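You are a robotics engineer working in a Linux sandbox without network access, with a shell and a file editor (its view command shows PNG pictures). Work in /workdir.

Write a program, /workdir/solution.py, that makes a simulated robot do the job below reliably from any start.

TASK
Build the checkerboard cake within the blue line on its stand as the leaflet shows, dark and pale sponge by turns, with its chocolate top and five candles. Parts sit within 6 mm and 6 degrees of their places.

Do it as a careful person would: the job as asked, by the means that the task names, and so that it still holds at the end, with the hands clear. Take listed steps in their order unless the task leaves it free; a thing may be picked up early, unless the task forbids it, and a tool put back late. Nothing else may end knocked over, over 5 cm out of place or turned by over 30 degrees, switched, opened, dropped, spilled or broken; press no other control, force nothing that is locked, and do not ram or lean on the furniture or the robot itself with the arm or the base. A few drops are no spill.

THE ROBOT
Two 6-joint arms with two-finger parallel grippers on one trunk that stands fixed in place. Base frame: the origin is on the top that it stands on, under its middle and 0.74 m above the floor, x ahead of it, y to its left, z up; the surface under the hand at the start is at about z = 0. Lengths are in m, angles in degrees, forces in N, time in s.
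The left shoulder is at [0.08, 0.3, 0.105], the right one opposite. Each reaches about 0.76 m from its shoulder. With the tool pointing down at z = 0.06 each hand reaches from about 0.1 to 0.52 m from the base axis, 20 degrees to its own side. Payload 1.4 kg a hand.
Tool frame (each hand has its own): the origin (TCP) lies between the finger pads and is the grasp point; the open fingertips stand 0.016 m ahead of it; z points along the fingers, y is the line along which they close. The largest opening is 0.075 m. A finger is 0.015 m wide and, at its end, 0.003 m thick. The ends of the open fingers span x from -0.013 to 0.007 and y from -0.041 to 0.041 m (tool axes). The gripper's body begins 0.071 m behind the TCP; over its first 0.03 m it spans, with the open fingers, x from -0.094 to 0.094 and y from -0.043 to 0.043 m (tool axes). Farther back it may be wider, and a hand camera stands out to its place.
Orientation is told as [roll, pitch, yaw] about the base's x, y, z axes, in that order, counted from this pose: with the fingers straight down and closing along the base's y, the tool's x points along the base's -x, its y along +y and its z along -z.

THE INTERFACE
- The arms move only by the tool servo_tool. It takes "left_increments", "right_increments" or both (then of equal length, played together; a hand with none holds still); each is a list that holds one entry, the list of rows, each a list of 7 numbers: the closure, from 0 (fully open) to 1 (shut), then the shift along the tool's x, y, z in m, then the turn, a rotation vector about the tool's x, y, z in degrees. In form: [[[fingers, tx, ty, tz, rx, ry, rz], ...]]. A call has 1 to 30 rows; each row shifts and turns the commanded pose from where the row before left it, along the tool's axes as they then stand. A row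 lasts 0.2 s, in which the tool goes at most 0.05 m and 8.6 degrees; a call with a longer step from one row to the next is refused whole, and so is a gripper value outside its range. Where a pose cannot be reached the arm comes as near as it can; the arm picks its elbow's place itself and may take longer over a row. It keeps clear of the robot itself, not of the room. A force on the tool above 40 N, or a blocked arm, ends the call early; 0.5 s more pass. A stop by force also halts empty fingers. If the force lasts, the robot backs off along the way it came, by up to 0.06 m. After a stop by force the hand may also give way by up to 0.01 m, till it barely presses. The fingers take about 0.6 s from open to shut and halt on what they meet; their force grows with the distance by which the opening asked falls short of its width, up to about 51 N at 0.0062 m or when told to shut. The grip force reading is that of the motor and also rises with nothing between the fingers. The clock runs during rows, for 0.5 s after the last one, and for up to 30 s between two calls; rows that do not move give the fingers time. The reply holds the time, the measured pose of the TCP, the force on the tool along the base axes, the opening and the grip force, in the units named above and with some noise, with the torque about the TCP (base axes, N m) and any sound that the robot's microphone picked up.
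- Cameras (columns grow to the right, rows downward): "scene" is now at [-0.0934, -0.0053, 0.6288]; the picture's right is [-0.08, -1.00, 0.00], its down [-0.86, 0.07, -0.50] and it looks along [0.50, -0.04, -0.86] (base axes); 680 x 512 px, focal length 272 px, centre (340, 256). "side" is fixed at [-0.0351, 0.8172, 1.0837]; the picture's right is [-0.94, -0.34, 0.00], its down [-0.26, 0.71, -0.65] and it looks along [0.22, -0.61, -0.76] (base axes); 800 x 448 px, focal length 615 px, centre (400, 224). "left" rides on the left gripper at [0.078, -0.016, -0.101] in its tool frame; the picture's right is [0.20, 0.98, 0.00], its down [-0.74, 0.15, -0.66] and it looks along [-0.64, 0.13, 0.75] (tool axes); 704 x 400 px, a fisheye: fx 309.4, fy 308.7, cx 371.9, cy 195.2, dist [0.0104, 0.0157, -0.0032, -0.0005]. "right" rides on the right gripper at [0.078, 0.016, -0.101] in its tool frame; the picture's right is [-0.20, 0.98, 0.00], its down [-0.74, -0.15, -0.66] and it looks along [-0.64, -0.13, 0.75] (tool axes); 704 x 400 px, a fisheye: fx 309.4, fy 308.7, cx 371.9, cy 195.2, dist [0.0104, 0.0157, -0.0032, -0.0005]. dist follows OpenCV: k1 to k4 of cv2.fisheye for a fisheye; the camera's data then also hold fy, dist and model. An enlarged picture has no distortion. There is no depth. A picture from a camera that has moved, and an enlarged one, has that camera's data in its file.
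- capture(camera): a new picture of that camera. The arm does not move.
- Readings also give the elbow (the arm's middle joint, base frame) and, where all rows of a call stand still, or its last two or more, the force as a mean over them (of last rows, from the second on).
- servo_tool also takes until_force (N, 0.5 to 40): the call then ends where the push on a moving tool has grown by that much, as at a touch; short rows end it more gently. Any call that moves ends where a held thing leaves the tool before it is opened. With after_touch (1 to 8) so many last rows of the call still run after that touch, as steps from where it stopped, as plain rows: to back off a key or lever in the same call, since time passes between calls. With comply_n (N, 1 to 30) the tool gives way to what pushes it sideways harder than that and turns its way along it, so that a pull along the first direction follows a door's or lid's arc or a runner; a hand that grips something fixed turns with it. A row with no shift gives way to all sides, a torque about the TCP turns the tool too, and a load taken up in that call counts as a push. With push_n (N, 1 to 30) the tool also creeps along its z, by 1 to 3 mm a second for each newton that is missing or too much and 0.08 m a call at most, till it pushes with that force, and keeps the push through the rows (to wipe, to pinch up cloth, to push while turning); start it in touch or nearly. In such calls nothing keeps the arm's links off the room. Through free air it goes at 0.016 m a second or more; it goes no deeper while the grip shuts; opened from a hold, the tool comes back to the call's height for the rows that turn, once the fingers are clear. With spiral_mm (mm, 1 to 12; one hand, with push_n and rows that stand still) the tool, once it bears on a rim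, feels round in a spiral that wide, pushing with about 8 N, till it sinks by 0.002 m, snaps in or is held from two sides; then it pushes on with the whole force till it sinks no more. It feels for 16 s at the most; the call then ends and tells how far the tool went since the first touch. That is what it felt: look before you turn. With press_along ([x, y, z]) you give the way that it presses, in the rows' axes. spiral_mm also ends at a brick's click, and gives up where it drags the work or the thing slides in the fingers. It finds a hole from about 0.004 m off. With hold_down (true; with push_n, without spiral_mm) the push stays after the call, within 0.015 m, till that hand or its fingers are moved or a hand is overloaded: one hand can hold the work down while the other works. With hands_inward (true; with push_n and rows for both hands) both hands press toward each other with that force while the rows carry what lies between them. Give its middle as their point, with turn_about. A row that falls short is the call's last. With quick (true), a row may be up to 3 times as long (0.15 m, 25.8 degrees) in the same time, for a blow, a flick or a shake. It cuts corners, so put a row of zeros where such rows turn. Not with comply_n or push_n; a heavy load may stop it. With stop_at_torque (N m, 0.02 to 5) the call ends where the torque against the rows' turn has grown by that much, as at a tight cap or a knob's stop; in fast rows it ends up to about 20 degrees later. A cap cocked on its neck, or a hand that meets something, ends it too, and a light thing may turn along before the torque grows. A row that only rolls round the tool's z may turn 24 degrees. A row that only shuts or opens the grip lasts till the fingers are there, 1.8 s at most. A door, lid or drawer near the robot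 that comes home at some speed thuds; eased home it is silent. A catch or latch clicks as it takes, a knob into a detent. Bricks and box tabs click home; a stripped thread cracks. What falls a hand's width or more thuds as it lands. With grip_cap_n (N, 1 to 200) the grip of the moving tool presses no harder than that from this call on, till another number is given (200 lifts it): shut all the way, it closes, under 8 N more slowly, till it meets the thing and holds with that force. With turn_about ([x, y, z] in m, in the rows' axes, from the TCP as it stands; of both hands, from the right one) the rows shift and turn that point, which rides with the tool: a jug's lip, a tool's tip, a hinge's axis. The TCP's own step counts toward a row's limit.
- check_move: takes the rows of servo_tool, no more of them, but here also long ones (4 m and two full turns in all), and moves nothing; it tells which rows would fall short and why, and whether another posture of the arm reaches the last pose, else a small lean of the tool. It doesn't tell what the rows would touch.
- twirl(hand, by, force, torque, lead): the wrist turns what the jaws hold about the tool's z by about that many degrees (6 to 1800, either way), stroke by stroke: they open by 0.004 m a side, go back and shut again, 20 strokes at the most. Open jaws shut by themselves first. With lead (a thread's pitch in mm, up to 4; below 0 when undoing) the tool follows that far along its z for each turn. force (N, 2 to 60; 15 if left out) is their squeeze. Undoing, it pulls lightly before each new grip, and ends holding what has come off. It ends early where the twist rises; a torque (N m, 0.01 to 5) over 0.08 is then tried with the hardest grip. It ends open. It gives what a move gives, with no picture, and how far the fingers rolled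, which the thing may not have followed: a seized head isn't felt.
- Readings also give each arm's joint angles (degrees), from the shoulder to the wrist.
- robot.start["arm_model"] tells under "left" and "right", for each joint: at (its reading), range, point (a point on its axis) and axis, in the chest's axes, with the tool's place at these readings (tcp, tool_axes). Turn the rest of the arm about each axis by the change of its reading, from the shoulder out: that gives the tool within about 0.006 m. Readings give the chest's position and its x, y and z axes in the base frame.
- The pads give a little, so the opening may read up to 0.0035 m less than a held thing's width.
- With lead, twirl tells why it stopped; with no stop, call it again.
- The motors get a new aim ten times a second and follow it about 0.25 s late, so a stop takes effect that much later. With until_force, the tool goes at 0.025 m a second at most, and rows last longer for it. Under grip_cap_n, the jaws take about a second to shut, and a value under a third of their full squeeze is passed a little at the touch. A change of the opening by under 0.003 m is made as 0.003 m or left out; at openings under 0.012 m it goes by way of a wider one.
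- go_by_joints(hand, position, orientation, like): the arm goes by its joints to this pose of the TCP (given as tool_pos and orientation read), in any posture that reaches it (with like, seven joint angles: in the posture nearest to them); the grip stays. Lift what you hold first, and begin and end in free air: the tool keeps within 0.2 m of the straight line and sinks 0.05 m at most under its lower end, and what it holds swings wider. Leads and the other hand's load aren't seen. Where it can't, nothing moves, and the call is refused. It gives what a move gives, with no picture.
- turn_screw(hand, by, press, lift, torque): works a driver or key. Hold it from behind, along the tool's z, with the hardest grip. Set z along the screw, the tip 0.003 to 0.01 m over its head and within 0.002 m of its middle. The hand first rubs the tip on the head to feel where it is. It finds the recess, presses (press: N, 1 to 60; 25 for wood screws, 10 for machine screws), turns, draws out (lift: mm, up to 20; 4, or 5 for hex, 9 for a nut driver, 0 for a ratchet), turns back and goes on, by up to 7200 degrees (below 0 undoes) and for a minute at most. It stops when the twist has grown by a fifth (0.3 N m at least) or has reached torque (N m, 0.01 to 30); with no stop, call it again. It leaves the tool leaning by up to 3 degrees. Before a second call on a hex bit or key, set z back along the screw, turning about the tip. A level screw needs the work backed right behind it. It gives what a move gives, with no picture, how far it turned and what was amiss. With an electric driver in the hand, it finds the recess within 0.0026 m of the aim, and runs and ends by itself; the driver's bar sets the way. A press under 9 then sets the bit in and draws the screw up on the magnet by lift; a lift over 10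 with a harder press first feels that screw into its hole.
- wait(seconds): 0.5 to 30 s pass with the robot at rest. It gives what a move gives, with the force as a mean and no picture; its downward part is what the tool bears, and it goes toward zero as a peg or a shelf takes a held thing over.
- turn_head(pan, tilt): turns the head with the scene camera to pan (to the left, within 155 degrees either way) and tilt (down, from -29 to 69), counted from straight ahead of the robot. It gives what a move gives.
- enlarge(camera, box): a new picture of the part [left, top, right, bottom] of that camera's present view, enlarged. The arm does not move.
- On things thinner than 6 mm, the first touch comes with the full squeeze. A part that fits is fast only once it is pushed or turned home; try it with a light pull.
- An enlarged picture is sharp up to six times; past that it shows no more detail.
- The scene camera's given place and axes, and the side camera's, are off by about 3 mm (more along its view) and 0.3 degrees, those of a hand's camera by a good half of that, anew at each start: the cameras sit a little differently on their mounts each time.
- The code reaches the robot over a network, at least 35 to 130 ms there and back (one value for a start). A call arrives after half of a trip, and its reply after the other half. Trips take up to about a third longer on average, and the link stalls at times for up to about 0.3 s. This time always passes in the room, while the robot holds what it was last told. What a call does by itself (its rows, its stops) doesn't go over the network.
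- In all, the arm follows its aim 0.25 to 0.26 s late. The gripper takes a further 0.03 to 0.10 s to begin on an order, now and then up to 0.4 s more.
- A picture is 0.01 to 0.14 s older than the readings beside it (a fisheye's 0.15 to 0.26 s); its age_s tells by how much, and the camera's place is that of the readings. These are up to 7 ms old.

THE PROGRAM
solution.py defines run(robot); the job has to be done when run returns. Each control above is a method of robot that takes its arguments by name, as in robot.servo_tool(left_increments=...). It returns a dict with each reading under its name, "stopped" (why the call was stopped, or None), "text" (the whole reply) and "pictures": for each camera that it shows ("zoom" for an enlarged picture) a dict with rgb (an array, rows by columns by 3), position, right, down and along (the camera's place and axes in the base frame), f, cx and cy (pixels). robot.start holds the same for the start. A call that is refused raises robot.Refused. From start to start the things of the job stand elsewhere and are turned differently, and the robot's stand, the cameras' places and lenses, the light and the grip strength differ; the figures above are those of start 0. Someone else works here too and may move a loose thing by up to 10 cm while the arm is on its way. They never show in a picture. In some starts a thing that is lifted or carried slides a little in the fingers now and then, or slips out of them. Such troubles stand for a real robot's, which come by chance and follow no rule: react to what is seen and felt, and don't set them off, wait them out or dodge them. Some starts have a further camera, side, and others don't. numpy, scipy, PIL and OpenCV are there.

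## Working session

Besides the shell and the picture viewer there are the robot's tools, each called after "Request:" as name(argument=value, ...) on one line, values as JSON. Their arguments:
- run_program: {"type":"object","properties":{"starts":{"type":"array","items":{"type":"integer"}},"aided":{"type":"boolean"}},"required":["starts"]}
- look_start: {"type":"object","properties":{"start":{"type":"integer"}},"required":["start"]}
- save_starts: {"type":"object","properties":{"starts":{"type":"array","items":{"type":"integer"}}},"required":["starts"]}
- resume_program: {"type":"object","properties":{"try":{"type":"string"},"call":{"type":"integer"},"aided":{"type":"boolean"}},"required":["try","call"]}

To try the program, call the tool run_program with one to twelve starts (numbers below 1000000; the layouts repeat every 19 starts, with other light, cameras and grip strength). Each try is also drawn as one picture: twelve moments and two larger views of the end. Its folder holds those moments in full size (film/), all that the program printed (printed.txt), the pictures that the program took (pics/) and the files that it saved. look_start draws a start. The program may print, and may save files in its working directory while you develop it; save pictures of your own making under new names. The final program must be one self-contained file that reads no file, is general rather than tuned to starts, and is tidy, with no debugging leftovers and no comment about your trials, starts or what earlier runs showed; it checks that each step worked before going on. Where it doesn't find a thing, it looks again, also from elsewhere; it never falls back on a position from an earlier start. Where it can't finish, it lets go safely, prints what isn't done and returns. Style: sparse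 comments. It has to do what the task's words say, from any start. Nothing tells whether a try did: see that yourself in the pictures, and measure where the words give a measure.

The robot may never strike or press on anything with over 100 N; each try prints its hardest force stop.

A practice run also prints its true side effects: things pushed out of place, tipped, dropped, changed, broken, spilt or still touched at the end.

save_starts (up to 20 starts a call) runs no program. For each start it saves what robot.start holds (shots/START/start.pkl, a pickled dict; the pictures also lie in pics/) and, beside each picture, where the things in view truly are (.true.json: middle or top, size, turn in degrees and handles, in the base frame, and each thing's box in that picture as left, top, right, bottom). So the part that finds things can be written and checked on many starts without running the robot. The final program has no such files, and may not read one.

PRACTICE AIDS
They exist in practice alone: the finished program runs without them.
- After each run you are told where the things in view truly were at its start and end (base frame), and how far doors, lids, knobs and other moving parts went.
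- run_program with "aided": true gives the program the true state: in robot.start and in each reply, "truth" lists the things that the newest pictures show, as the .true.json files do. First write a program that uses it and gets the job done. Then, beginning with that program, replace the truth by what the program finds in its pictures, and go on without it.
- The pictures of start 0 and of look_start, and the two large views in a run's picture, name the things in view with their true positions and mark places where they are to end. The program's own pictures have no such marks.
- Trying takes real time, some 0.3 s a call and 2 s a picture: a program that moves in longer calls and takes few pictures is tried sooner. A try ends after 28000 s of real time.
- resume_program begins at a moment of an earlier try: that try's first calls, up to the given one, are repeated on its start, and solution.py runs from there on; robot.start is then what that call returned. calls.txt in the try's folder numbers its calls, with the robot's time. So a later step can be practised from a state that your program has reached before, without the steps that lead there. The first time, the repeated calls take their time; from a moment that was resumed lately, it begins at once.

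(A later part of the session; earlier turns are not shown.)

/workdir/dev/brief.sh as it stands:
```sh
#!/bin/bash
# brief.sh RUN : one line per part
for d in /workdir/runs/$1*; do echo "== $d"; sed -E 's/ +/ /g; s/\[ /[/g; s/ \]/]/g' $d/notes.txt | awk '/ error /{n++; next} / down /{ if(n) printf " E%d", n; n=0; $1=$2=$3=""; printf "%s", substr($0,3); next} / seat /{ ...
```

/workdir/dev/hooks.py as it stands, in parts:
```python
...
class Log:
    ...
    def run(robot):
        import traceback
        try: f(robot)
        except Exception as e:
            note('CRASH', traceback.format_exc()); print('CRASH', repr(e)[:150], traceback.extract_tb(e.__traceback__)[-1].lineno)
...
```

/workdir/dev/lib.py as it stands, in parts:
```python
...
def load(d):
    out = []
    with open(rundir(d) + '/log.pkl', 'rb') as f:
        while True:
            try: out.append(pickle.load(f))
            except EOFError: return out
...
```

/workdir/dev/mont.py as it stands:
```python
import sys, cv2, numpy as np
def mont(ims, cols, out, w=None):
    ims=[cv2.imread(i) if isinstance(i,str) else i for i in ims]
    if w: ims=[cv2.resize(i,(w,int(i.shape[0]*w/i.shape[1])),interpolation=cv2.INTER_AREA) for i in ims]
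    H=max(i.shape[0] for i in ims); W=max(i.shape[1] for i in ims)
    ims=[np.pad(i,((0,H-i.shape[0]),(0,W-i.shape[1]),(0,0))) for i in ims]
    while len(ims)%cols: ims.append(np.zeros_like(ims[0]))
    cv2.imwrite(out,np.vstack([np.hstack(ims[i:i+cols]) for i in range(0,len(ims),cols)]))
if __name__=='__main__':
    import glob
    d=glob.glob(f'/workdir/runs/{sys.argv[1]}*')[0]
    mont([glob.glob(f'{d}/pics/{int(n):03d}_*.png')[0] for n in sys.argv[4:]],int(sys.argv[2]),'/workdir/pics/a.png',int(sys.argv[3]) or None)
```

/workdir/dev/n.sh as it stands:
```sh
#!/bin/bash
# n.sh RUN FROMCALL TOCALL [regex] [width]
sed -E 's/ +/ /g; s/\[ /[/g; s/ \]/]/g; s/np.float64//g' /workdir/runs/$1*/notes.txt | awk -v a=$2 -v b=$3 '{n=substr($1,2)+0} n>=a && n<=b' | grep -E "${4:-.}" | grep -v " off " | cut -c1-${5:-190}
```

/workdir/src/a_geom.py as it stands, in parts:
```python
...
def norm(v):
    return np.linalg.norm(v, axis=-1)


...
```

Request:
run_program(starts=[58,51,50,57], aided=true)

```text
start 58: the program ran to its end; ended at 1013 s after 612 calls; force stops 0; side effects: none; picture: runs/041_start58/film.png
truly, at the start (base frame, m): cake stand middle [0.417, -0.07, 0.034], turned -90.0 degrees; chocolate sponge round middle [0.312, -0.23, 0.027], turned -90.0 degrees; small vanilla sponge ring middle [0.224, -0.469, 0.027], turned -146.0 degrees; large chocolate sponge ring middle [0.454, 0.29, 0.027], turned -90.0 degrees; vanilla sponge round middle [0.386, -0.212, 0.027], turned -46.0 degrees; small chocolate sponge ring middle [0.169, -0.298, 0.02], turned 84.0 degrees; large vanilla sponge ring middle [0.29, 0.29, 0.027], turned -90.0 degrees; chocolate sponge round middle [0.464, -0.284, 0.027], turned 1.0 degrees; small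 vanilla sponge ring middle [0.292, 0.13, 0.027], turned -90.0 degrees; large chocolate sponge ring middle [0.452, 0.125, 0.027], turned -90.0 degrees; chocolate cake top middle [0.442, -0.4, 0.026], turned -90.0 degrees; birthday candle middle [0.244, 0.01, 0.054], turned -90.0 degrees; birthday candle middle [0.244, -0.035, 0.054], turned -90.0 degrees; birthday candle middle [0.244, -0.08, 0.054], turned -90.0 degrees; birthday candle middle [0.244, -0.125, 0.054], turned -90.0 degrees; birthday candle middle [0.244, -0.17, 0.054], turned -90.0 degrees
truly, at the end (base frame, m): cake stand middle [0.417, -0.07, 0.034], turned -90.0 degrees; chocolate sponge round middle [0.418, -0.068, 0.067], turned -53.0 degrees; small vanilla sponge ring middle [0.418, -0.069, 0.067], turned -62.0 degrees; large chocolate sponge ring middle [0.417, -0.069, 0.067], turned -125.0 degrees; vanilla sponge round middle [0.419, -0.069, 0.093], turned -58.0 degrees; small chocolate sponge ring middle [0.419, -0.069, 0.093], turned 173.0 degrees; large vanilla sponge ring middle [0.418, -0.069, 0.093], turned -151.0 degrees; chocolate sponge round middle [0.415, -0.071, 0.119], turned 37.0 degrees; small vanilla sponge ring middle [0.416, -0.071, 0.119], turned -114.0 degrees; large chocolate sponge ring middle [0.415, -0.071, 0.119], turned -101.0 degrees; chocolate cake top middle [0.417, -0.07, 0.144], turned -18.0 degrees; birthday candle middle [0.434, -0.019, 0.172], turned -118.0 degrees; birthday candle middle [0.433, -0.122, 0.172], turned -107.0 degrees; birthday candle middle [0.471, -0.07, 0.172], turned -94.0 degrees; birthday candle middle [0.373, -0.039, 0.172], turned -85.0 degrees; birthday candle middle [0.373, -0.101, 0.172], turned -72.0 degrees
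2 the dark round is not where it was
finished 1.0

start 51: the program ran to its end; ended at 1107 s after 636 calls; force stops 0; side effects: none; picture: runs/041_start51/film.png
truly, at the start (base frame, m): cake stand middle [0.412, -0.056, 0.034], turned -90.0 degrees; chocolate sponge round middle [0.308, -0.217, 0.027], turned -90.0 degrees; small vanilla sponge ring middle [0.275, -0.442, 0.027], turned -90.0 degrees; large chocolate sponge ring middle [0.447, 0.304, 0.027], turned -90.0 degrees; vanilla sponge round middle [0.393, -0.216, 0.027], turned -90.0 degrees; small chocolate sponge ring middle [0.183, -0.316, 0.022], turned -55.0 degrees; large vanilla sponge ring middle [0.283, 0.303, 0.027], turned -90.0 degrees; chocolate sponge round middle [0.467, -0.214, 0.027], turned 28.0 degrees; small vanilla sponge ring middle [0.286, 0.143, 0.027], turned -90.0 degrees; large chocolate sponge ring middle [0.446, 0.139, 0.027], turned -90.0 degrees; chocolate cake top middle [0.439, -0.386, 0.026], turned -90.0 degrees; birthday candle middle [0.239, 0.023, 0.054], turned -90.0 degrees; birthday candle middle [0.239, -0.022, 0.054], turned -90.0 degrees; birthday candle middle [0.239, -0.067, 0.054], turned -90.0 degrees; birthday candle middle [0.24, -0.112, 0.054], turned -90.0 degrees; birthday candle middle [0.24, -0.157, 0.054], turned -90.0 degrees
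truly, at the end (base frame, m): cake stand middle [0.412, -0.056, 0.034], turned -90.0 degrees; chocolate sponge round middle [0.411, -0.055, 0.119], turned -54.0 degrees; small vanilla sponge ring middle [0.412, -0.058, 0.067], turned -19.0 degrees; large chocolate sponge ring middle [0.413, -0.057, 0.067], turned -137.0 degrees; vanilla sponge round middle [0.413, -0.057, 0.093], turned -53.0 degrees; small chocolate sponge ring middle [0.413, -0.057, 0.093], turned 35.0 degrees; large vanilla sponge ring middle [0.413, -0.056, 0.093], turned -163.0 degrees; chocolate sponge round middle [0.411, -0.058, 0.067], turned 64.0 degrees; small vanilla sponge ring middle [0.411, -0.056, 0.119], turned -112.0 degrees; large chocolate sponge ring middle [0.41, -0.056, 0.119], turned -102.0 degrees; chocolate cake top middle [0.412, -0.058, 0.144], turned -17.0 degrees; birthday candle middle [0.466, -0.057, 0.172], turned -105.0 degrees; birthday candle middle [0.368, -0.027, 0.172], turned -107.0 degrees; birthday candle middle [0.428, -0.006, 0.172], turned -91.0 degrees; birthday candle middle [0.43, -0.109, 0.172], turned -96.0 degrees; birthday candle middle [0.369, -0.091, 0.172], turned -84.0 degrees
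finished 1.0

start 50: the program ran to its end; ended at 1341 s after 751 calls; force stops 0; side effects: none; picture: runs/041_start50/film.png
truly, at the start (base frame, m): cake stand middle [0.417, -0.07, 0.034], turned -90.0 degrees; chocolate sponge round middle [0.312, -0.23, 0.027], turned -90.0 degrees; small vanilla sponge ring middle [0.191, -0.464, 0.023], turned 146.0 degrees; large chocolate sponge ring middle [0.454, 0.29, 0.027], turned -90.0 degrees; vanilla sponge round middle [0.414, -0.208, 0.027], turned 101.0 degrees; small chocolate sponge ring middle [0.206, -0.309, 0.026], turned 88.0 degrees; large vanilla sponge ring middle [0.29, 0.29, 0.027], turned -90.0 degrees; chocolate sponge round middle [0.487, -0.277, 0.027], turned -2.0 degrees; small vanilla sponge ring middle [0.292, 0.13, 0.027], turned -90.0 degrees; large chocolate sponge ring middle [0.452, 0.125, 0.027], turned -90.0 degrees; chocolate cake top middle [0.442, -0.4, 0.026], turned -90.0 degrees; birthday candle middle [0.244, 0.01, 0.054], turned -90.0 degrees; birthday candle middle [0.244, -0.035, 0.054], turned -90.0 degrees; birthday candle middle [0.244, -0.08, 0.054], turned -90.0 degrees; birthday candle middle [0.244, -0.125, 0.054], turned -90.0 degrees; birthday candle middle [0.244, -0.17, 0.054], turned -90.0 degrees
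truly, at the end (base frame, m): cake stand middle [0.417, -0.07, 0.034], turned -90.0 degrees; chocolate sponge round middle [0.421, -0.07, 0.119], turned -54.0 degrees; small vanilla sponge ring middle [0.417, -0.071, 0.067], turned -106.0 degrees; large chocolate sponge ring middle [0.419, -0.07, 0.119], turned -151.0 degrees; vanilla sponge round middle [0.419, -0.068, 0.093], turned 122.0 degrees; small chocolate sponge ring middle [0.418, -0.068, 0.093], turned 162.0 degrees; large vanilla sponge ring middle [0.417, -0.067, 0.093], turned -113.0 degrees; chocolate sponge round middle [0.417, -0.071, 0.067], turned 46.0 degrees; small vanilla sponge ring middle [0.42, -0.07, 0.119], turned -114.0 degrees; large chocolate sponge ring middle [0.417, -0.069, 0.067], turned -128.0 degrees; chocolate cake top middle [0.416, -0.07, 0.144], turned -19.0 degrees; birthday candle middle [0.433, -0.019, 0.172], turned -102.0 degrees; birthday candle middle [0.432, -0.121, 0.172], turned -95.0 degrees; birthday candle middle [0.47, -0.071, 0.172], turned -104.0 degrees; birthday candle middle [0.373, -0.038, 0.172], turned -82.0 degrees; birthday candle middle [0.372, -0.101, 0.172], turned -73.0 degrees
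3 the pale large ring is not where it was
5 the pale round does not go down into its place
finished 1.7

start 57: the program ran to its end; ended at 959 s after 575 calls; force stops 0; side effects: none; picture: runs/041_start57/film.png
truly, at the start (base frame, m): cake stand middle [0.417, -0.07, 0.034], turned -90.0 degrees; chocolate sponge round middle [0.312, -0.23, 0.027], turned -90.0 degrees; small vanilla sponge ring middle [0.241, -0.476, 0.027], turned 3.0 degrees; large chocolate sponge ring middle [0.454, 0.29, 0.027], turned -90.0 degrees; vanilla sponge round middle [0.397, -0.253, 0.027], turned 139.0 degrees; small chocolate sponge ring middle [0.22, -0.331, 0.027], turned 63.0 degrees; large vanilla sponge ring middle [0.29, 0.29, 0.027], turned -90.0 degrees; chocolate sponge round middle [0.479, -0.214, 0.027], turned 159.0 degrees; small vanilla sponge ring middle [0.292, 0.13, 0.027], turned -90.0 degrees; large chocolate sponge ring middle [0.452, 0.125, 0.027], turned -90.0 degrees; chocolate cake top middle [0.442, -0.4, 0.026], turned -90.0 degrees; birthday candle middle [0.244, 0.01, 0.054], turned -90.0 degrees; birthday candle middle [0.244, -0.035, 0.054], turned -90.0 degrees; birthday candle middle [0.244, -0.08, 0.054], turned -90.0 degrees; birthday candle middle [0.244, -0.125, 0.054], turned -90.0 degrees; birthday candle middle [0.244, -0.17, 0.054], turned -90.0 degrees
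truly, at the end (base frame, m): cake stand middle [0.417, -0.07, 0.034], turned -90.0 degrees; chocolate sponge round middle [0.418, -0.069, 0.119], turned -54.0 degrees; small vanilla sponge ring middle [0.418, -0.069, 0.067], turned 90.0 degrees; large chocolate sponge ring middle [0.417, -0.07, 0.067], turned -126.0 degrees; vanilla sponge round middle [0.418, -0.067, 0.093], turned 175.0 degrees; small chocolate sponge ring middle [0.419, -0.068, 0.093], turned 147.0 degrees; large vanilla sponge ring middle [0.418, -0.069, 0.093], turned -150.0 degrees; chocolate sponge round middle [0.417, -0.069, 0.067], turned -166.0 degrees; small vanilla sponge ring middle [0.417, -0.069, 0.119], turned -112.0 degrees; large chocolate sponge ring middle [0.417, -0.07, 0.119], turned -102.0 degrees; chocolate cake top middle [0.417, -0.07, 0.144], turned -19.0 degrees; birthday candle middle [0.472, -0.072, 0.172], turned -107.0 degrees; birthday candle middle [0.433, -0.122, 0.172], turned -109.0 degrees; birthday candle middle [0.435, -0.019, 0.172], turned -95.0 degrees; birthday candle middle [0.375, -0.038, 0.172], turned -86.0 degrees; birthday candle middle [0.373, -0.101, 0.172], turned -85.0 degrees
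finished 0.5
```

```bash
cd /workdir; bash dev/brief.sh 041_start50 230; grep -h -A0 -E "PLAN|gripped|slid " runs/041_start5[01]/notes.txt runs/041_start58/notes.txt | grep -A2 wall | sed -E 's/ +/ /g' | cut -c1-150
```

```text
== /workdir/runs/041_start50
  seat 0.0 0.0 [-0. -0. -0.] 0.0 [0.] | true [452. 125. 27.] t0 
c20 p12 [59s cpu 7] dark large ring left 2.04
c32 p18 [106s cpu 10] dark large ring left 0.94 E3 [-0.3 -0.1 1.] 0.72 -1.0 | true rel [0. 1. 0.] t0  seat 0.98 168.0 [-0.2 0.8 0.7] 0.92 [100.] | true [417. -69. 67.] t0 
c60 p29 [195s cpu 11] pale small ring right 1.16
c73 p35 [224s cpu 14] pale small ring right 0.17 E2 [-0.7 -0.8 -1.3] 0.71 16.0 | true rel [0. -1. 14.] t1 [1.5 -0.6 1.] 0.99 1.0 | true rel [2. -1. 2.] t1  seat 0.91 122.0 [0.5 -0.4 1.2] 0.41 [100. 100.] | true [419. -70. 67.] t0 
c101 p45 [307s cpu 16] dark round right 0.19 E4 [-0.7 -0.9 -2.3] 0.91 16.32 | true rel [0. 0. 14.] t1  seat 0.86 50.0 [-0.1 -0.1 1.3] 1.6 [100. 100. 100.] | true [417. -71. 67.] t0 
c139 p57 [453s cpu 17] pale large ring left 1.4
  c144 p59 TROUBLE the pale large ring is not where it was  seat 0.0 0.0 [0. 0. 0.] 0.0 [23.1] | true [296. 260. 27.] t0 
c156 p64 [494s cpu 22] pale large ring left 1.47 E2 [-0.2 -1.4 2.2] 0.62 -1.0 | true rel [1. -1. 1.] t1  seat 0.88 101.05 [0.2 -0.5 0.9] 0.88 [100.] | true [418. -71. 93.] t0 
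c185 p74 [618s cpu 29] dark small ring right 3.61 slid?
c203 p80 [703s cpu 30] dark small ring right 0.1 E2 [-1.3 -0.6 -3.1] 0.04 16.0 | true rel [-2. -1. 13.] t1 [-0.9 -1.1 2.6] 2.65 1.0 | true rel [1. -1. 3.] t1  seat 0.65 61.3 [-0.1 -0.2 1.9] 1.99 [100. 100.] | true [419. -71. 93.] 
c231 p90 [814s cpu 32] pale round right 0.6 slid? slid? E4 [-0. -0.9 2.3] 4.38 22.37 | true rel [2. 0. 22.] t5 E4 [-0.1 -1.1 0.6] 0.19 22.64 | true rel [2. 0. 23.] t0 E2 [-1.2 0.1 0.4] 0.36 22.76 | true rel [0. 0. 23.] t0 E4 [-1. 
c329 p124 [1269s cpu 41] pale round right 0.89 E3 [0.1 -0.9 -0.8] 0.07 19.06 | true rel [1. 0. 18.] t0  seat 1.0 56.0 [0. -0.1 -0.6] 1.66 [100. 100. 100.] | true [419. -68. 93.] t0 
c360 p135 [1400s cpu 43] dark large ring left 1.67 E4 [0.6 -0.7 1.1] 0.32 -1.0 | true rel [2. 0. -0.] t0  seat 0.76 95.78 [1.6 0.3 0.8] 0.49 [100.] | true [419. -70. 119.] t0 
c396 p147 [1575s cpu 45] pale small ring right 0.33 E3 [-0.3 0.5 0.5] 0.57 16.0 | true rel [0. 1. 16.] t0 [0.9 -0.6 0.2] 0.35 1.0 | true rel [1. 0. 1.] t0  seat 0.83 79.45 [0.4 -0.5 1.] 0.33 [100. 100.] | true [420. -70. 119.] t0 
c430 p158 [1706s cpu 47] dark round right 0.58 E3 [-0.3 -0.7 1.2] 0.12 16.0 | true rel [1. 0. 17.] t1  seat 0.79 45.0 [-0.1 -0.1 1.] 1.95 [100. 100. 100.] | true [421. -70. 119.] t0 
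c465 p169 [1859s cpu 49] dark top right 1.19 E3 [-1.4 -0.2 3.] 0.6 -3.0 | true rel [0. 0. 0.5] t0  seat 0.87 164.83 [0.3 -0.1 -1.5] 0.67 [] | true [417. -70. 144.] t0 
c501 p181 [2045s cpu 52] candle right 3.17 E4 [0.3 0.1 -0.3] 0.41 10.0 | true rel [0.9 0.9 7.8] [-0. -0.5 -1.2] 0.3 3.0 | true rel [-0.1 -0.1 -0.2]  seat 0.61 64.32 [0. -0.1 0.2] 0.73 [] | true [470. -71. 172.] t0 
c547 p203 [2236s cpu 57] candle right 3.13 slid? E3 [0. 0.1 0.1] 0.65 10.0 | true rel [0.4 0.8 8.8] [-0.4 -0.2 0.5] 0.79 3.0 | true rel [0.3 -0.5 1.8]  seat 0.67 76.24 [0. -0.1 0.3] 0.19 [] | true [434. -19. 172.] t0 
c591 p223 [2344s cpu 61] candle right 1.43 E3 [-0.8 -0.6 -2.2] 0.62 10.0 | true rel [-0.8 -0.3 5.8] [-0.3 0.2 1.2] 0.97 3.0 | true rel [-0.8 0.7 1.8]  seat 0.61 73.14 [-0. -0. 0.] 0.21 [] | true [432. -122. 172.] t0 
c635 p243 [2473s cpu 66] candle right 1.4 E4 [2.6 2.5 6.3] 0.73 10.0 | true rel [3.2 1.4 15.8] E3 [0. -0.2 -1.6] 0.19 10.0 | true rel [0.2 -0.6 6.8] [-0.5 -0.4 -0.1] 0.26 3.0 | true rel [0.2 -0.6 0.8]  seat 0.65 76.77 [-0.1 0.1 0.
c703 p274 [2712s cpu 72] candle right 0.97 E3 [-0. -0.2 1.5] 0.37 10.0 | true rel [0.3 0. 8.8] [-0.4 0.1 -0.3] 0.8 3.0 | true rel [0.3 0. 0.8]  seat 0.7 87.07 [-0.1 0.1 0.3] 0.14 [] | true [372. -101. 172.] t0 
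c185 p74 [618s cpu 29] PLAN dark small ring right 3.61 lean 8.0 wall [ 0.3 -0.5 0. ]
--
c196 p78 gripped 20.9 4.5
--
c160 p65 [538s cpu 21] PLAN dark small ring right 4.2 lean 0.0 wall [ 0.3 -0.4 0. ]
--
c172 p69 gripped 22.8 2.6
--
c198 p80 [651s cpu 32] PLAN dark small ring right 4.44 lean 0.0 wall [ 0.3 -0.4 0. ]
--
c209 p84 gripped 22.8 4.5
```

```bash
cd /workdir; bash dev/n.sh 041_start50 231 360 "gripped|slid|held|down|error|TROUBLE|PLAN|locate" 170 | head -70
```

```text
c231 p90 [814s cpu 32] PLAN pale round right 0.6 lean 16.0 None
c235 p92 locate pale round 0.93 99.0 [-2.5 2.5 2.5] [0.9 0.6] [0.5 0.3 0.5] | true [414. -208. 27.] t0 miss [3. 4.2 -0.3]
c238 p93 locate pale round 0.92 98.0 [-1.2 0.6 0.6] [0.4 0.3] [0.4 0.3 0.4] | true [414. -208. 27.] t0 miss [1.6 4.7 0.3]
c243 p94 locate pale round 0.94 100.0 [-0.1 1.7 -0.6] [1.3 0.1] [0.4 0.2 0.3] | true [414. -208. 27.] t0 miss [1.7 6.3 -0.3]
c246 p95 locate pale round 0.91 96.0 [-0.1 -0. -0.1] [0.6 -0.1] [0.4 0.2 0.3] | true [414. -208. 27.] t0 miss [1.4 6.3 -0.3]
c249 p95 gripped 40.7 2.8
c251 p96 held 0.94 91.23 [-0.1 1. 0.4] [1.7 0.5] [0.5 0.3 0.4] 40.7 0.88 | true [411. -207. 51.] t1 miss [2.7 5.4 -0.2]
c251 p96 slid 3.83 -4.75
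c253 p97 held 0.97 73.43 [0.2 -0. -0.1] [2.2 1.4] [0.3 0.2 0.3] 40.7 0.88 | true [412. -73. 133.] t2 miss [-0.4 5.2 -0.5]
c253 p97 error [-6.8 -5.4 9.4] 2.51 | true rel [-6. -4. 40.] t2
c258 p98 slid? 0.56 29.79 [((0.95), 53), ((0.94), 51), ((0.94), 51), ((0.93), 51), ((0.76), 39), ((0.93), 51), ((0.51), 31)]
c258 p98 held 0.95 53.26 [1.7 -0.2 2.2] [9.2 9.2] [1.2 0.5 2.1] 40.7 0.9 | true [416. -69. 121.] t10 miss [2.3 6.9 -3.1]
c260 p99 error [-5.3 -3.9 -2.4] 12.75 | true rel [-2. -1. 28.] t10
c262 p100 slid? 0.86 68.76 [((0.89), 71), ((0.88), 70), ((0.88), 70), ((0.87), 69), ((0.88), 71), ((0.59), 47), ((0.24), 20)]
c262 p100 held 0.86 68.76 [-0.6 0.2 -1.6] [-1.7 -1.4] [0.4 0.3 0.2] 40.7 0.91 | true [418. -69. 123.] t2 miss [2.3 7.7 -1.3]
c262 p100 error [-1.5 -1.8 0.8] 2.42 | true rel [0. -1. 30.] t2
c264 p101 held 0.89 75.47 [0.4 0.1 -0.4] [0.4 0.1] [0.4 0.2 0.2] 40.7 0.91 | true [420. -67. 122.] t0 miss [2. 6.8 -1.]
c264 p101 error [-0.4 -0.3 0.2] 0.09 | true rel [2. 1. 29.] t0
c266 p102 held 0.66 52.32 [-0.6 0.1 -0.5] [-2.6 -3.1] [0.4 0.3 0.2] 40.7 0.9 | true [420. -68. 115.] t5 miss [1.9 7.5 -0.5]
c266 p102 down [-0. -0.9 2.3] 4.38 22.37 | true rel [2. 0. 22.] t5
c268 p103 held 0.83 65.78 [-0. -0. -0.] [-2.7 -3.5] [0.4 0.2 0.2] 40.7 0.9 | true [420. -68. 127.] t5 miss [1.8 6.4 -0.6]
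c268 p103 error [-0.3 -1.2 5.6] 4.76 | true rel [2. 0. 34.] t5
c270 p104 held 0.92 75.18 [0.2 0. -0.1] [0.2 0.5] [0.4 0.2 0.2] 40.7 0.9 | true [422. -66. 121.] t1 miss [0.9 5.6 -0.2]
c272 p105 error [2.6 1.4 -2.4] 0.39 | true rel [4. 2. 28.] t1
c277 p106 held 0.91 77.4 [0.1 0. -0.1] [0.3 0.1] [0.3 0.2 0.2] 40.7 0.89 | true [418. -68. 125.] t0 miss [1.4 5.4 -0.3]
c277 p106 error [-1.6 -0.3 1.4] 0.08 | true rel [0. 0. 32.] t0
c282 p107 held 0.91 76.55 [0.1 -0. -0.1] [0.3 0.2] [0.3 0.2 0.2] 40.7 0.89 | true [419. -68. 124.] t0 miss [1.3 5.3 -0.6]
c282 p107 error [-0.4 -0.8 0.1] 0.06 | true rel [1. 0. 31.] t0
c284 p108 held 0.85 44.16 [0. 0. 0.] [0.4 0.3] [0.4 0.3 0.5] 40.7 0.89 | true [420. -68. 116.] t0 miss [0.5 5.5 -0.5]
c284 p108 down [-0.1 -1.1 0.6] 0.19 22.64 | true rel [2. 0. 23.] t0
c286 p109 held 0.87 68.92 [-0. 0. -0.1] [-0.2 -0.3] [0.4 0.2 0.2] 40.7 0.89 | true [421. -67. 130.] t1 miss [0.5 5.9 -0.3]
c286 p109 error [1.8 0.3 6.8] 0.73 | true rel [3. 1. 37.] t1
c291 p110 held 0.92 78.08 [0.1 -0. -0.1] [0.4 0.5] [0.3 0.2 0.2] 40.7 0.89 | true [419. -68. 122.] t0 miss [0.9 6.1 0.2]
c293 p111 error [-0.1 -0.2 -1.8] 0.33 | true rel [1. 0. 29.] t0
c295 p112 held 0.87 47.04 [0. -0. 0.] [0.3 0.5] [0.4 0.3 0.5] 40.7 0.89 | true [418. -68. 116.] t0 miss [1. 6. 0.2]
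c295 p112 down [-1.2 0.1 0.4] 0.36 22.76 | true rel [0. 0. 23.] t0
c297 p113 held 0.89 74.08 [0.1 0. -0.1] [-0.1 0.2] [0.3 0.2 0.2] 40.7 0.89 | true [418. -67. 128.] t1 miss [0.9 5.2 0.1]
c297 p113 error [-0.9 0.2 4.3] 0.37 | true rel [0. 1. 35.] t1
c302 p114 held 0.91 77.72 [0.1 0. -0.] [0.4 0.2] [0.3 0.2 0.2] 40.7 0.89 | true [418. -67. 124.] t0 miss [1.7 4. 0.3]
c304 p115 error [-1.3 0.1 0.5] 0.25 | true rel [0. 0. 32.] t0
c307 p116 held 0.9 76.17 [0. 0. -0.] [0.1 0.3] [0.3 0.2 0.2] 40.7 0.89 | true [420. -70. 124.] t1 miss [0.6 6.4 0.]
c307 p116 error [0.7 -1.9 0.3] 0.21 | true rel [2. -2. 31.] t1
c310 p117 held 0.91 77.58 [0. -0. -0.] [0.3 0.2] [0.3 0.2 0.2] 40.7 0.89 | true [420. -68. 124.] t0 miss [-0. 6.1 -0.7]
c310 p117 error [-0.1 -0.6 -0.4] 0.16 | true rel [2. 0. 31.] t0
c312 p118 held 0.66 34.32 [-0.2 0. -0.1] [0.2 -0.1] [0.4 0.3 0.5] 40.7 0.89 | true [419. -67. 114.] t0 miss [0.7 5.1 0.5]
c312 p118 down [-1. 0.9 -1.3] 0.23 22.88 | true rel [1. 1. 21.] t0
c313 p118 TROUBLE the pale round does not go down into its place
c315 p119 held 0.89 85.44 [0. -0. 0.1] [0.2 0.3] [0.3 0.2 0.2] 40.7 0.88 | true [402. 79. 55.] t0 miss [-1.7 6. 0.5]
c329 p124 [1269s cpu 41] PLAN pale round right 0.89 lean 24.0 None
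c333 p126 locate pale round 0.92 98.0 [-0.4 1.1 1.] [0.3 0.1] [0.3 0.3 0.3] | true [403. 81. 27.] t0 miss [-1.5 5.6 1.]
c335 p127 locate pale round 0.86 91.0 [0.2 0.2 -0.7] [0.4 0.3] [0.3 0.3 0.3] | true [403. 81. 27.] t0 miss [-1.2 5.8 0.3]
c338 p128 locate pale round 1.0 106.0 [0.6 -0.4 0.3] [0.6 0.4] [0.3 0.3 0.2] | true [403. 81. 27.] t0 miss [-0.6 5.5 0.6]
c341 p128 gripped 41.4 2.0
c343 p129 held 0.92 93.64 [-0.4 0.4 0.4] [0.4 0.2] [0.5 0.4 0.3] 41.4 0.89 | true [403. 81. 56.] t0 miss [-0.6 5.4 0.9]
c343 p129 slid 0.78 -1.44
c345 p130 held 0.84 73.62 [0.1 0. -0.1] [0.9 0.8] [0.3 0.3 0.2] 41.4 0.89 | true [417. -71. 137.] t1 miss [0.9 4.2 -0.2]
c345 p130 error [-2.2 -4. 13.2] 0.86 | true rel [-1. -3. 44.] t1
c350 p131 held 0.86 76.44 [0. -0. -0.] [0.4 0.3] [0.3 0.3 0.2] 41.4 0.89 | true [419. -69. 122.] t0 miss [1. 5.8 -0.5]
c352 p132 error [0.4 -1.2 -2.4] 0.19 | true rel [1. -1. 29.] t0
c354 p133 held 0.85 76.48 [0. 0. 0.] [0.5 0.4] [0.3 0.3 0.2] 41.4 0.89 | true [419. -68. 124.] t0 miss [0.8 4.9 0.5]
c354 p133 error [-0.1 -0.9 0.4] 0.37 | true rel [1. 0. 31.] t0
c356 p134 held 0.46 16.13 [-0.1 -0. -0.1] [0.4 0.1] [0.4 0.4 0.5] 41.4 0.89 | true [419. -68. 111.] t0 miss [0.6 5.4 0.2]
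c356 p134 down [0.1 -0.9 -0.8] 0.07 19.06 | true rel [1. 0. 18.] t0
c360 p135 [1400s cpu 43] PLAN dark large ring left 1.67 lean 28.0 None
```

```bash
cd /workdir; sed -E 's/ +/ /g; s/\[ /[/g; s/ \]/]/g' runs/041_start50/notes.txt | awk '{n=substr($1,2)+0} n>=231 && n<=258' | cut -c1-200; echo; grep -h " slid " runs/038*/notes.txt runs/041*/notes.txt | awk '{print $4, $5}' | python3 -c "
import sys,numpy as np
a=np.loadtxt(sys.stdin); print(len(a), np.percentile(a,[1,5,25,50,75,95,99],axis=0).round(1).T)"
```

```text
c231 p90 cake 0.86 160.6 [-0.2 -0.4 -0.1] [0.2 0.1] [0.2 0.1 0.2] | true [417. -70. 34.] t0 miss [0.6 4.9 -0.5]
c231 p90 last 0.93 117.0 [0. -0.1 0.] rel [0.3 -0.9 26.] -0.0 [0.1 0.1 0.] | true [418. -71. 93.] t0 miss [0.1 5.1 -0.5]
c231 p90 seat 0.65 61.3 [-0.1 -0.2 1.9] 1.99 [100. 100.] | true [419. -71. 93.] t0 miss [-0.6 5.1 1.4]
c231 p90 [814s cpu 32] PLAN pale round right 0.6 lean 16.0 None
c234 p91 stand 0.91 245.16 [420.6 -66.9 51.6] | true [417. -70. 34.] t0 miss [3.8 3.2 -2.4]
c235 p92 locate pale round 0.93 99.0 [-2.5 2.5 2.5] [0.9 0.6] [0.5 0.3 0.5] | true [414. -208. 27.] t0 miss [3. 4.2 -0.3]
c236 p92 off [3. 0.4 -0.] [-0.1 0.5 -0.6 -0.1 0. -0.1] [0.1 -0.3 1.1 -0.3 0.1 0.2]
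c237 p92 off [-0.3 0.3 -0.3] [0.1 0. 0. 0. -0.1 -0.1] [0.1 -0. 0.7 -0.4 0.1 0.2]
c238 p93 locate pale round 0.92 98.0 [-1.2 0.6 0.6] [0.4 0.3] [0.4 0.3 0.4] | true [414. -208. 27.] t0 miss [1.6 4.7 0.3]
c239 p93 off [2.9 -0.2 4.5] [-0.1 -0.4 -0.5 0.1 -0.1 0.1] [0.1 0. 0.7 -0.4 0. 0.1]
c240 p93 off [2.7 -1. 3.2] [-0.2 -0.2 -0.5 0.1 -0. 0.] [0.1 -0.2 0.4 -0.3 -0.1 0.2]
c241 p93 off [2.8 -0.4 2.2] [-0.2 -0.2 -0.2 -0.3 0. -0.] [-0.1 -0.3 0.1 -0.2 -0.1 0.2]
c242 p93 off [2.3 0. 0.6] [-0.2 -0.2 0.2 -0.8 0.2 -0.3] [-0.2 -0.4 0. -0.4 -0.1 0.2]
c243 p94 locate pale round 0.94 100.0 [-0.1 1.7 -0.6] [1.3 0.1] [0.4 0.2 0.3] | true [414. -208. 27.] t0 miss [1.7 6.3 -0.3]
c244 p94 off [1. -0.5 1.8] [-0.1 0. -0.4 0.4 -0.1 0.1] [-0.3 -0.6 0.1 -0.9 0. -0.]
c245 p94 off [1. -0.3 0.6] [-0.1 -0.2 0.2 -0.4 0.1 0.2] [-0.3 -0.6 -0. -0.8 -0. 0.]
c246 p95 locate pale round 0.91 96.0 [-0.1 -0. -0.1] [0.6 -0.1] [0.4 0.2 0.3] | true [414. -208. 27.] t0 miss [1.4 6.3 -0.3]
c249 p95 gripped 40.7 2.8
c251 p96 held 0.94 91.23 [-0.1 1. 0.4] [1.7 0.5] [0.5 0.3 0.4] 40.7 0.88 | true [411. -207. 51.] t1 miss [2.7 5.4 -0.2]
c251 p96 slid 3.83 -4.75
c253 p97 held 0.97 73.43 [0.2 -0. -0.1] [2.2 1.4] [0.3 0.2 0.3] 40.7 0.88 | true [412. -73. 133.] t2 miss [-0.4 5.2 -0.5]
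c253 p97 cake 0.65 94.23 [-0.8 4.2 -0.4] [0. 0.1] [0.2 0.2 0.2] | true [417. -70. 34.] t0 miss [-0.1 9.2 -0.9]
c253 p97 last 0.86 40.35 [0.8 -0.9 0.] rel [1. -2. 26.] -0.0 [0.3 0.2 0.] | true [418. -69. 93.] t0 miss [-0.1 6.3 -0.9]
c253 p97 error [-6.8 -5.4 9.4] 2.51 | true rel [-6. -4. 40.] t2
c254 p97 off [-4.8 -0. -7.6] [0.4 0.5 0.9 0.2 -0.1 0.1] [-0.4 -0.7 0.1 -0.9 0. 0.1]
c255 p97 off [-4.1 0.4 -2.7] [0.3 -0. 0.6 0.3 0.1 0.] [-0.1 -0.4 0.6 -0.8 -0. 0.1]
c256 p97 off [-0.6 0.2 -1.3] [0.1 0.2 0. 0.1 -0.1 0.2] [0. -0.4 1. -0.6 0. 0.2]
c257 p97 off [-1.1 -0.1 -2.4] [0.1 0.2 0.2 0.1 -0.1 -0.3] [0.1 -0.3 1. -0.6 -0. 0.2]
c258 p98 slid? 0.56 29.79 [(np.float64(0.95), 53), (np.float64(0.94), 51), (np.float64(0.94), 51), (np.float64(0.93), 51), (np.float64(0.76), 39), (np.float64(0.93), 51), (np.float64(0.51), 31)]
c258 p98 held 0.95 53.26 [1.7 -0.2 2.2] [9.2 9.2] [1.2 0.5 2.1] 40.7 0.9 | true [416. -69. 121.] t10 miss [2.3 6.9 -3.1]
c258 p98 cake 0.7 103.0 [0.2 -0.4 0.4] [0.3 0.3] [0.2 0.2 0.2] | true [417. -70. 34.] t0 miss [-0.1 8.8 -0.5]
c258 p98 last 0.67 32.0 [-0.1 0. 0.] rel [0.8 -2. 26.] -0.0 [0.3 0.3 0.] | true [418. -68. 93.] t0 miss [0. 5. -0.5]
ValueError: could not convert string to float: 'the'

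The above exception was the direct cause of the following exception:

Traceback (most recent call last):
  File "<string>", line 3, in <module>
    a=np.loadtxt(sys.stdin); print(len(a), np.percentile(a,[1,5,25,50,75,95,99],axis=0).round(1).T)
ValueError: could not convert string 'the' to float64 at row 101, column 1.
```

```bash
cd /workdir/dev; cat > t60.py <<'EOF'
from lib import *
L=load(sys.argv[1]); a,b=int(sys.argv[2]),int(sys.argv[3]); side=sys.argv[4]
for n,name,kw,r in L:
    if a<=n<=b and not name.startswith('note'):
        if side+'_tool_pos' in r: print(n,name,np.array(r[side+'_tool_pos'])*1e3,r[side+'_orientation'],r[side+'_width'],r[side+'_force'],round(r['clock'],1),{k:v for k,v in kw.items() if 'incr' not in k})
        else: print(n,name,[np.array(p['position'])*1e3 for p in r['pictures'].values()])
EOF
python3 t60.py 041_start50 243 251 right; cd ..; grep -h -B3 " slid " runs/041*/notes.txt | grep -E "gripped|slid " | awk '{printf "%s %s %s ", $3,$4,$5; if ($3=="slid") print ""}' | awk '$2>38 && $2<46'
```

```text
243 capture [array([ 322.9, -258.3,  116. ])]
244 servo_tool [ 414.9 -208.3   44.7] [0.2, -16.0, 37.4] 0.0654 [0.2, -1.9, 1.2] 454.9 {}
245 servo_tool [ 414.9 -208.1   43.5] [0.2, -16.4, 37.5] 0.0654 [-0.1, -0.9, 2.3] 457.7 {}
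246 capture [array([ 323.3, -257.8,  117. ])]
247 servo_tool [ 411.9 -208.4   40.1] [0.6, -15.4, 37.4] 0.0543 [-0.5, -1.0, 0.3] 459.2 {'grip_cap_n': 200.0}
248 servo_tool [ 409.8 -208.4   37.8] [0.5, -15.0, 37.7] 0.0407 [0.2, 0.9, 1.2] 461.2 {'grip_cap_n': 2.5}
249 servo_tool [ 409.8 -208.4   37.8] [0.5, -15.0, 37.7] 0.0407 [0.8, 0.5, 1.4] 462.6 {'grip_cap_n': 2.5}
250 servo_tool [ 408.6 -209.2   62.1] [0.9, -14.1, 37.6] 0.0407 [0.0, -0.1, -0.3] 464.4 {}
251 capture [array([ 320.8, -258.1,  139.7])]
gripped 41.4 2.5 slid 0.88 0.73 
gripped 40.7 2.8 slid 3.83 -4.75 
gripped 41.4 2.0 slid 0.78 -1.44 
gripped 39.9 3.2 slid 0.46 1.67 
gripped 41.3 2.3 slid 1.18 0.89 
gripped 41.3 2.1 slid 0.92 0.64 
gripped 41.3 3.4 slid 1.24 0.01 
gripped 40.9 2.0 slid 0.78 1.29 
gripped 41.4 2.8 slid 0.66 0.68 
gripped 41.6 1.8 slid 0.58 0.35 
gripped 40.8 3.8 slid 1.86 -0.63 
gripped 41.4 1.9 slid 0.43 0.07 
gripped 41.4 2.5 slid 1.22 -0.18 
```

```bash
cd /workdir/dev; cat > t61.py <<'EOF'
from lib import *
out=[]
for d in sorted(glob.glob('/workdir/runs/038*')+glob.glob('/workdir/runs/041*')):
    L=[e for e in load(d.split('/')[-1]) if e[1]=='servo_tool']
    last={}; run=None
    for n,name,kw,r in L:
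        side='left' if 'left_increments' in kw else 'right'
        rows=np.array(kw[side+'_increments'][0]); p=np.array(r[side+'_tool_pos'])*1e3
        if not rows[:,1:].any():
            if run is None: run=[d[-11:],n,side,last.get(side,p),p,'grip_cap_n' in kw,kw.get('grip_cap_n',0)]
            run[4]=p; run[6]=kw.get('grip_cap_n',0)
        else:
            if run: out.append(run); run=None
            last[side]=p
for cap in sorted({r[6] for r in out}):
    D=np.array([r[4]-r[3] for r in out if r[6]==cap]); print(cap,len(D),np.percentile(norm(D),[50,75,90,97,100]), 'z',np.percentile(D[:,2],[3,25,50,75,97]))
for r in out:
    if norm(r[4]-r[3])>3.5: print(r[0],r[1],r[2],r[6],r[3],r[4]-r[3])
EOF
python3 t61.py
```

```text
0 241 [0.51 0.97 1.86 2.74 5.62] z [-1.48 -0.1   0.    0.3   1.8 ]
2.5 13 [0.24 0.49 1.22 5.39 7.65] z [-3.72  0.    0.1   0.1   1.01]
3.5 35 [0.3  0.54 0.91 1.05 1.18] z [0.  0.  0.1 0.2 0.9]
6.0 17 [0.73 1.2  1.34 1.37 1.39] z [-0.41 -0.1  -0.1   0.    0.82]
7.0 3 [0.64 1.27 1.65 1.83 1.91] z [0.11 0.15 0.2  0.25 0.29]
8.0 77 [0.46 0.66 0.98 1.19 1.91] z [-0.3 -0.1  0.1  0.2  0.8]
9.0 47 [0.46 0.76 1.17 1.79 2.22] z [-0.52  0.    0.1   0.2   1.22]
200.0 49 [0.51 1.18 1.88 2.26 2.93] z [0.   0.2  0.3  0.9  1.86]
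038_start29 217 right 0 [ 259.9 -326.3   37.2] [-1.5  0.2 -3.3]
038_start31 165 left 0 [436.9 -22.6 106.2] [ 2.3 -1.8  4.8]
038_start31 294 left 0 [357.6 -94.9 135.7] [ 1.1 -2.1  4.1]
038_start32 241 right 0 [ 256.5 -336.6   36.5] [-1.4  0.9 -4.5]
041_start50 247 right 2.5 [ 414.9 -208.1   43.5] [-5.1 -0.3 -5.7]
041_start57 278 left 0 [439.3 -12.5 125.4] [ 0.9 -1.5  3.3]
```

```bash
cd /workdir; grep -H "TEXT" runs/0[2-4]*/notes.txt | cut -c1-220 | sed 's/notes.txt//' | head -40; grep -l "x" /dev/null; ls dev/x_*.py; for f in runs/0[2-4]*/notes.txt; do echo -n "$(dirname $f | cut -c6-):$(grep -c 'seat' $f) "; done
```

```text
runs/020_start15/:c66 p24 TEXT None ['heard: thud']
runs/026_start8/:c617 p215 TEXT stopped in row 5 (right hand): the held thing left the tool; the commanded pose is now the measured one []
runs/027_start0/:c114 p47 TEXT stopped in row 4 (right hand): the held thing left the tool; the commanded pose is now the measured one []
runs/027_start0/:c288 p106 TEXT stopped in row 4 (right hand): the held thing left the tool; the commanded pose is now the measured one []
runs/027_start1/:c105 p46 TEXT stopped in row 4 (right hand): the held thing left the tool; the commanded pose is now the measured one []
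runs/027_start13/:c97 p43 TEXT stopped in row 4 (right hand): the held thing left the tool; the commanded pose is now the measured one []
runs/027_start14/:c179 p68 TEXT stopped in row 4 (right hand): the held thing left the tool; the commanded pose is now the measured one []
runs/027_start17/:c83 p37 TEXT stopped in row 4 (right hand): the held thing left the tool; the commanded pose is now the measured one []
runs/027_start17/:c239 p95 TEXT stopped in row 4 (right hand): the held thing left the tool; the commanded pose is now the measured one []
runs/027_start3/:c117 p49 TEXT stopped in row 4 (right hand): the held thing left the tool; the commanded pose is now the measured one []
runs/027_start3/:c207 p80 TEXT stopped in row 4 (right hand): the held thing left the tool; the commanded pose is now the measured one []
runs/027_start3/:c291 p109 TEXT stopped in row 4 (right hand): the held thing left the tool; the commanded pose is now the measured one []
runs/027_start3/:c292 p109 TEXT stopped in row 2 (right hand): the held thing left the tool; the commanded pose is now the measured one []
runs/027_start5/:c174 p70 TEXT stopped in row 4 (right hand): the held thing left the tool; the commanded pose is now the measured one []
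runs/027_start5/:c259 p100 TEXT stopped in row 4 (right hand): the held thing left the tool; the commanded pose is now the measured one []
runs/027_start7/:c91 p39 TEXT stopped in row 4 (right hand): the held thing left the tool; the commanded pose is now the measured one []
runs/027_start8/:c304 p118 TEXT stopped in row 4 (right hand): the held thing left the tool; the commanded pose is now the measured one []
runs/027_start8/:c334 p129 TEXT stopped in row 18 (right hand): the held thing left the tool; the commanded pose is now the measured one ['heard: thud']
runs/027_start9/:c195 p76 TEXT stopped in row 5 (left hand): the held thing left the tool; the commanded pose is now the measured one []
runs/029_start0/:c163 p66 TEXT stopped in row 4 (right hand): the held thing left the tool; the commanded pose is now the measured one []
runs/029_start0/:c164 p66 TEXT stopped in row 3 (right hand): the held thing left the tool; the commanded pose is now the measured one []
runs/029_start0/:c298 p113 TEXT stopped in row 4 (right hand): the held thing left the tool; the commanded pose is now the measured one []
runs/029_start0/:c299 p113 TEXT stopped in row 2 (right hand): the held thing left the tool; the commanded pose is now the measured one []
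runs/029_start1/:c107 p47 TEXT stopped in row 3 (right hand): the held thing left the tool; the commanded pose is now the measured one []
runs/029_start1/:c108 p47 TEXT stopped in row 2 (right hand): the held thing left the tool; the commanded pose is now the measured one []
runs/029_start11/:c113 p49 TEXT stopped in row 4 (right hand): the held thing left the tool; the commanded pose is now the measured one []
runs/029_start11/:c206 p80 TEXT stopped in row 3 (right hand): the held thing left the tool; the commanded pose is now the measured one []
runs/029_start11/:c207 p80 TEXT stopped in row 4 (right hand): the held thing left the tool; the commanded pose is now the measured one []
runs/029_start12/:c103 p46 TEXT stopped in row 3 (right hand): the held thing left the tool; the commanded pose is now the measured one []
runs/029_start12/:c104 p46 TEXT stopped in row 4 (right hand): the held thing left the tool; the commanded pose is now the measured one []
runs/029_start12/:c198 p79 TEXT stopped in row 2 (right hand): the held thing left the tool; the commanded pose is now the measured one []
runs/029_start12/:c295 p113 TEXT stopped in row 2 (right hand): the held thing left the tool; the commanded pose is now the measured one []
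runs/029_start12/:c296 p113 TEXT stopped in row 3 (right hand): the held thing left the tool; the commanded pose is now the measured one []
runs/029_start13/:c98 p45 TEXT stopped in row 3 (right hand): the held thing left the tool; the commanded pose is now the measured one []
runs/029_start13/:c99 p45 TEXT stopped in row 3 (right hand): the held thing left the tool; the commanded pose is now the measured one []
runs/029_start17/:c108 p47 TEXT stopped in row 3 (right hand): the held thing left the tool; the commanded pose is now the measured one []
runs/029_start17/:c200 p79 TEXT stopped in row 1 (right hand): the held thing left the tool; the commanded pose is now the measured one []
runs/029_start17/:c201 p79 TEXT stopped in row 2 (right hand): the held thing left the tool; the commanded pose is now the measured one []
runs/029_start17/:c291 p113 TEXT stopped in row 2 (right hand): the held thing left the tool; the commanded pose is now the measured one []
runs/029_start17/:c292 p113 TEXT stopped in row 2 (right hand): the held thing left the tool; the commanded pose is now the measured one []
dev/x_candle.py
dev/x_carry.py
dev/x_dent.py
dev/x_full.py
dev/x_grip.py
dev/x_layer.py
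dev/x_probe.py
dev/x_probe2.py
dev/x_reach.py
dev/x_short.py
dev/x_survey.py
020_start15:5 021_start15:0 022_start15:4 023_start15:0 024_start15:1 025_start15:5 026_start0:22 026_start14:10 026_start3:8 026_start8:15 027_start0:18 027_start1:7 027_start11:8 027_start13:7 027_start14:16 027_start17:14 027_start2:2 027_start3:20 027_start5:16 027_start7:20 027_start8:18 027_start9:8 028_start1:0 028_start11:0 028_start13:0 029_start0:18 029_start1:8 029_start11:8 029_start12:20 029_start13:7 029_start17:17 029_start2:19 029_start3:20 029_start4:2 029_start5:16 029_start7:7 029_start9:13 030_start0:1 030_start3:1 030_start7:1 030_start9:1 031_start9:2 032_start9:0 033_start9:1 034_start20:6 034_start23:17 034_start25:16 034_start26:16 034_start27:19 034_start28:17 034_start29:7 034_start30:16 034_start31:6 034_start32:7 034_start37:18 034_start41:16 035_start1:0 038_start19:17 038_start20:18 038_start21:16 038_start24:18 038_start29:17 038_start31:18 038_start32:18 038_start33:17 038_start34:16 038_start35:19 038_start36:18 038_start39:7 041_start50:18 041_start51:16 041_start57:16 041_start58:17 
```

```bash
cd /workdir; grep -H "TEXT" runs/03[4-9]*/notes.txt runs/04*/notes.txt | sed 's/notes.txt//; s/; the commanded pose is now the measured one//; s/runs.//' | cut -c1-140; grep -H "thud" runs/02*/notes.txt | sed 's/notes.txt//; s/; the commanded pose is now the measured one//; s/runs.//' | cut -c1-140; bash dev/n.sh 026_start8 595 640 "PLAN|TEXT|TROUBLE|gripped|held|down" 170 | head -12; cat dev/x_candle.py
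```

```text
034_start28/:c331 p129 TEXT stopped in row 18 (right hand): the held thing left the tool ['heard: thud']
035_start1/:c56 p4 TEXT stopped in row 4 (right hand): the force on the tool passed its limit at 40 N (the readings are from after the stop)
020_start15/:c66 p24 TEXT None ['heard: thud']
027_start8/:c334 p129 TEXT stopped in row 18 (right hand): the held thing left the tool ['heard: thud']
c596 p209 [2303s cpu 72] PLAN dark top right 0.25 lean 16.0 None
c606 p212 gripped 34.6 2.7
c608 p213 held 0.92 142.08 [0.6 -1.6 -0.7] [2.4 -0.7] [0.2 0.3 0.3] 34.2 0.89 | true [439. -519. 45.] t1 miss [0.3 -3. 4.4]
c611 p214 held 0.83 118.44 [2.5 -0.1 8.4] [2.4 1.3] [0.3 0.3 0.4] 34.2 0.89 | true [406. -199. 152.] t1 miss [2.9 0. 3.2]
c616 p215 held 0.83 103.9 [1.9 -0. 4.9] [1.9 0.5] [0.4 0.4 0.5] 34.2 0.89 | true [411. -188. 144.] t0 miss [3.2 -0.5 2.4]
c617 p215 TEXT stopped in row 5 (right hand): the held thing left the tool; the commanded pose is now the measured one []
c617 p215 TROUBLE the right arm was stopped: stopped in row 5 (right hand): the held thing left the tool; the commanded pose is now the measured one
@guarded
def run(robot):
    robot = Log(robot)
    b = begin(robot); arm = b.arms[0]
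    cs = [t for t in b.loose if t.kind == 'candle']
    for t in cs:
        note('head', t.pose.p * 1e3)
        t.pose = Pose([.244 + .001, -.19 - .045 * round((-.19 - t.pose.p[1]) / .045) - .003, .019 + .001])
    thing = min(cs, key=lambda t: abs(t.pose.p[1] + .28))
    plan = b.plan(thing, b.goal()); grip = plan.grip
    def pics(*boxes):
        for box in (None, *boxes):
            v = arm.look(box); keep('view', n=v.number, p=v.pose.p, R=v.pose.R, tool=(arm.pose.p, arm.pose.R), gain=v.gain); note('view', box, v.rgb.shape, v.f, v.centre)
    arm.closure = 1 - .03 / OPEN
    b.travel(arm, arm.reach((thing.pose * grip).shifted(LIFT * UP)))
    pics([130, 0, 600, 200])
    arm.settle(thing.pose * grip)
    pics([300, 50, 440, 230], [200, 30, 540, 230])
    arm.fingers(0, 8); note('gripped', arm.width)
    b.loose.remove(thing); arm.held = thing.put(arm.pose.inverse() * thing.pose)
    arm.move(arm.tool(arm.aim).shifted(.035 * UP))
    pics([300, 30, 440, 230], [320, 30, 400, 110])
    goal = b.goal(); way = b.arrival(arm, arm.held, arm.held.pose.inverse(), goal)
    b.travel(arm, arm.reach((goal * way[1]).shifted(.028 * UP)))
    pics([300, 20, 440, 230], [200, 0, 540, 220], [320, 20, 400, 100])
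    b.scene(goal.p + .03 * UP, .12)
```

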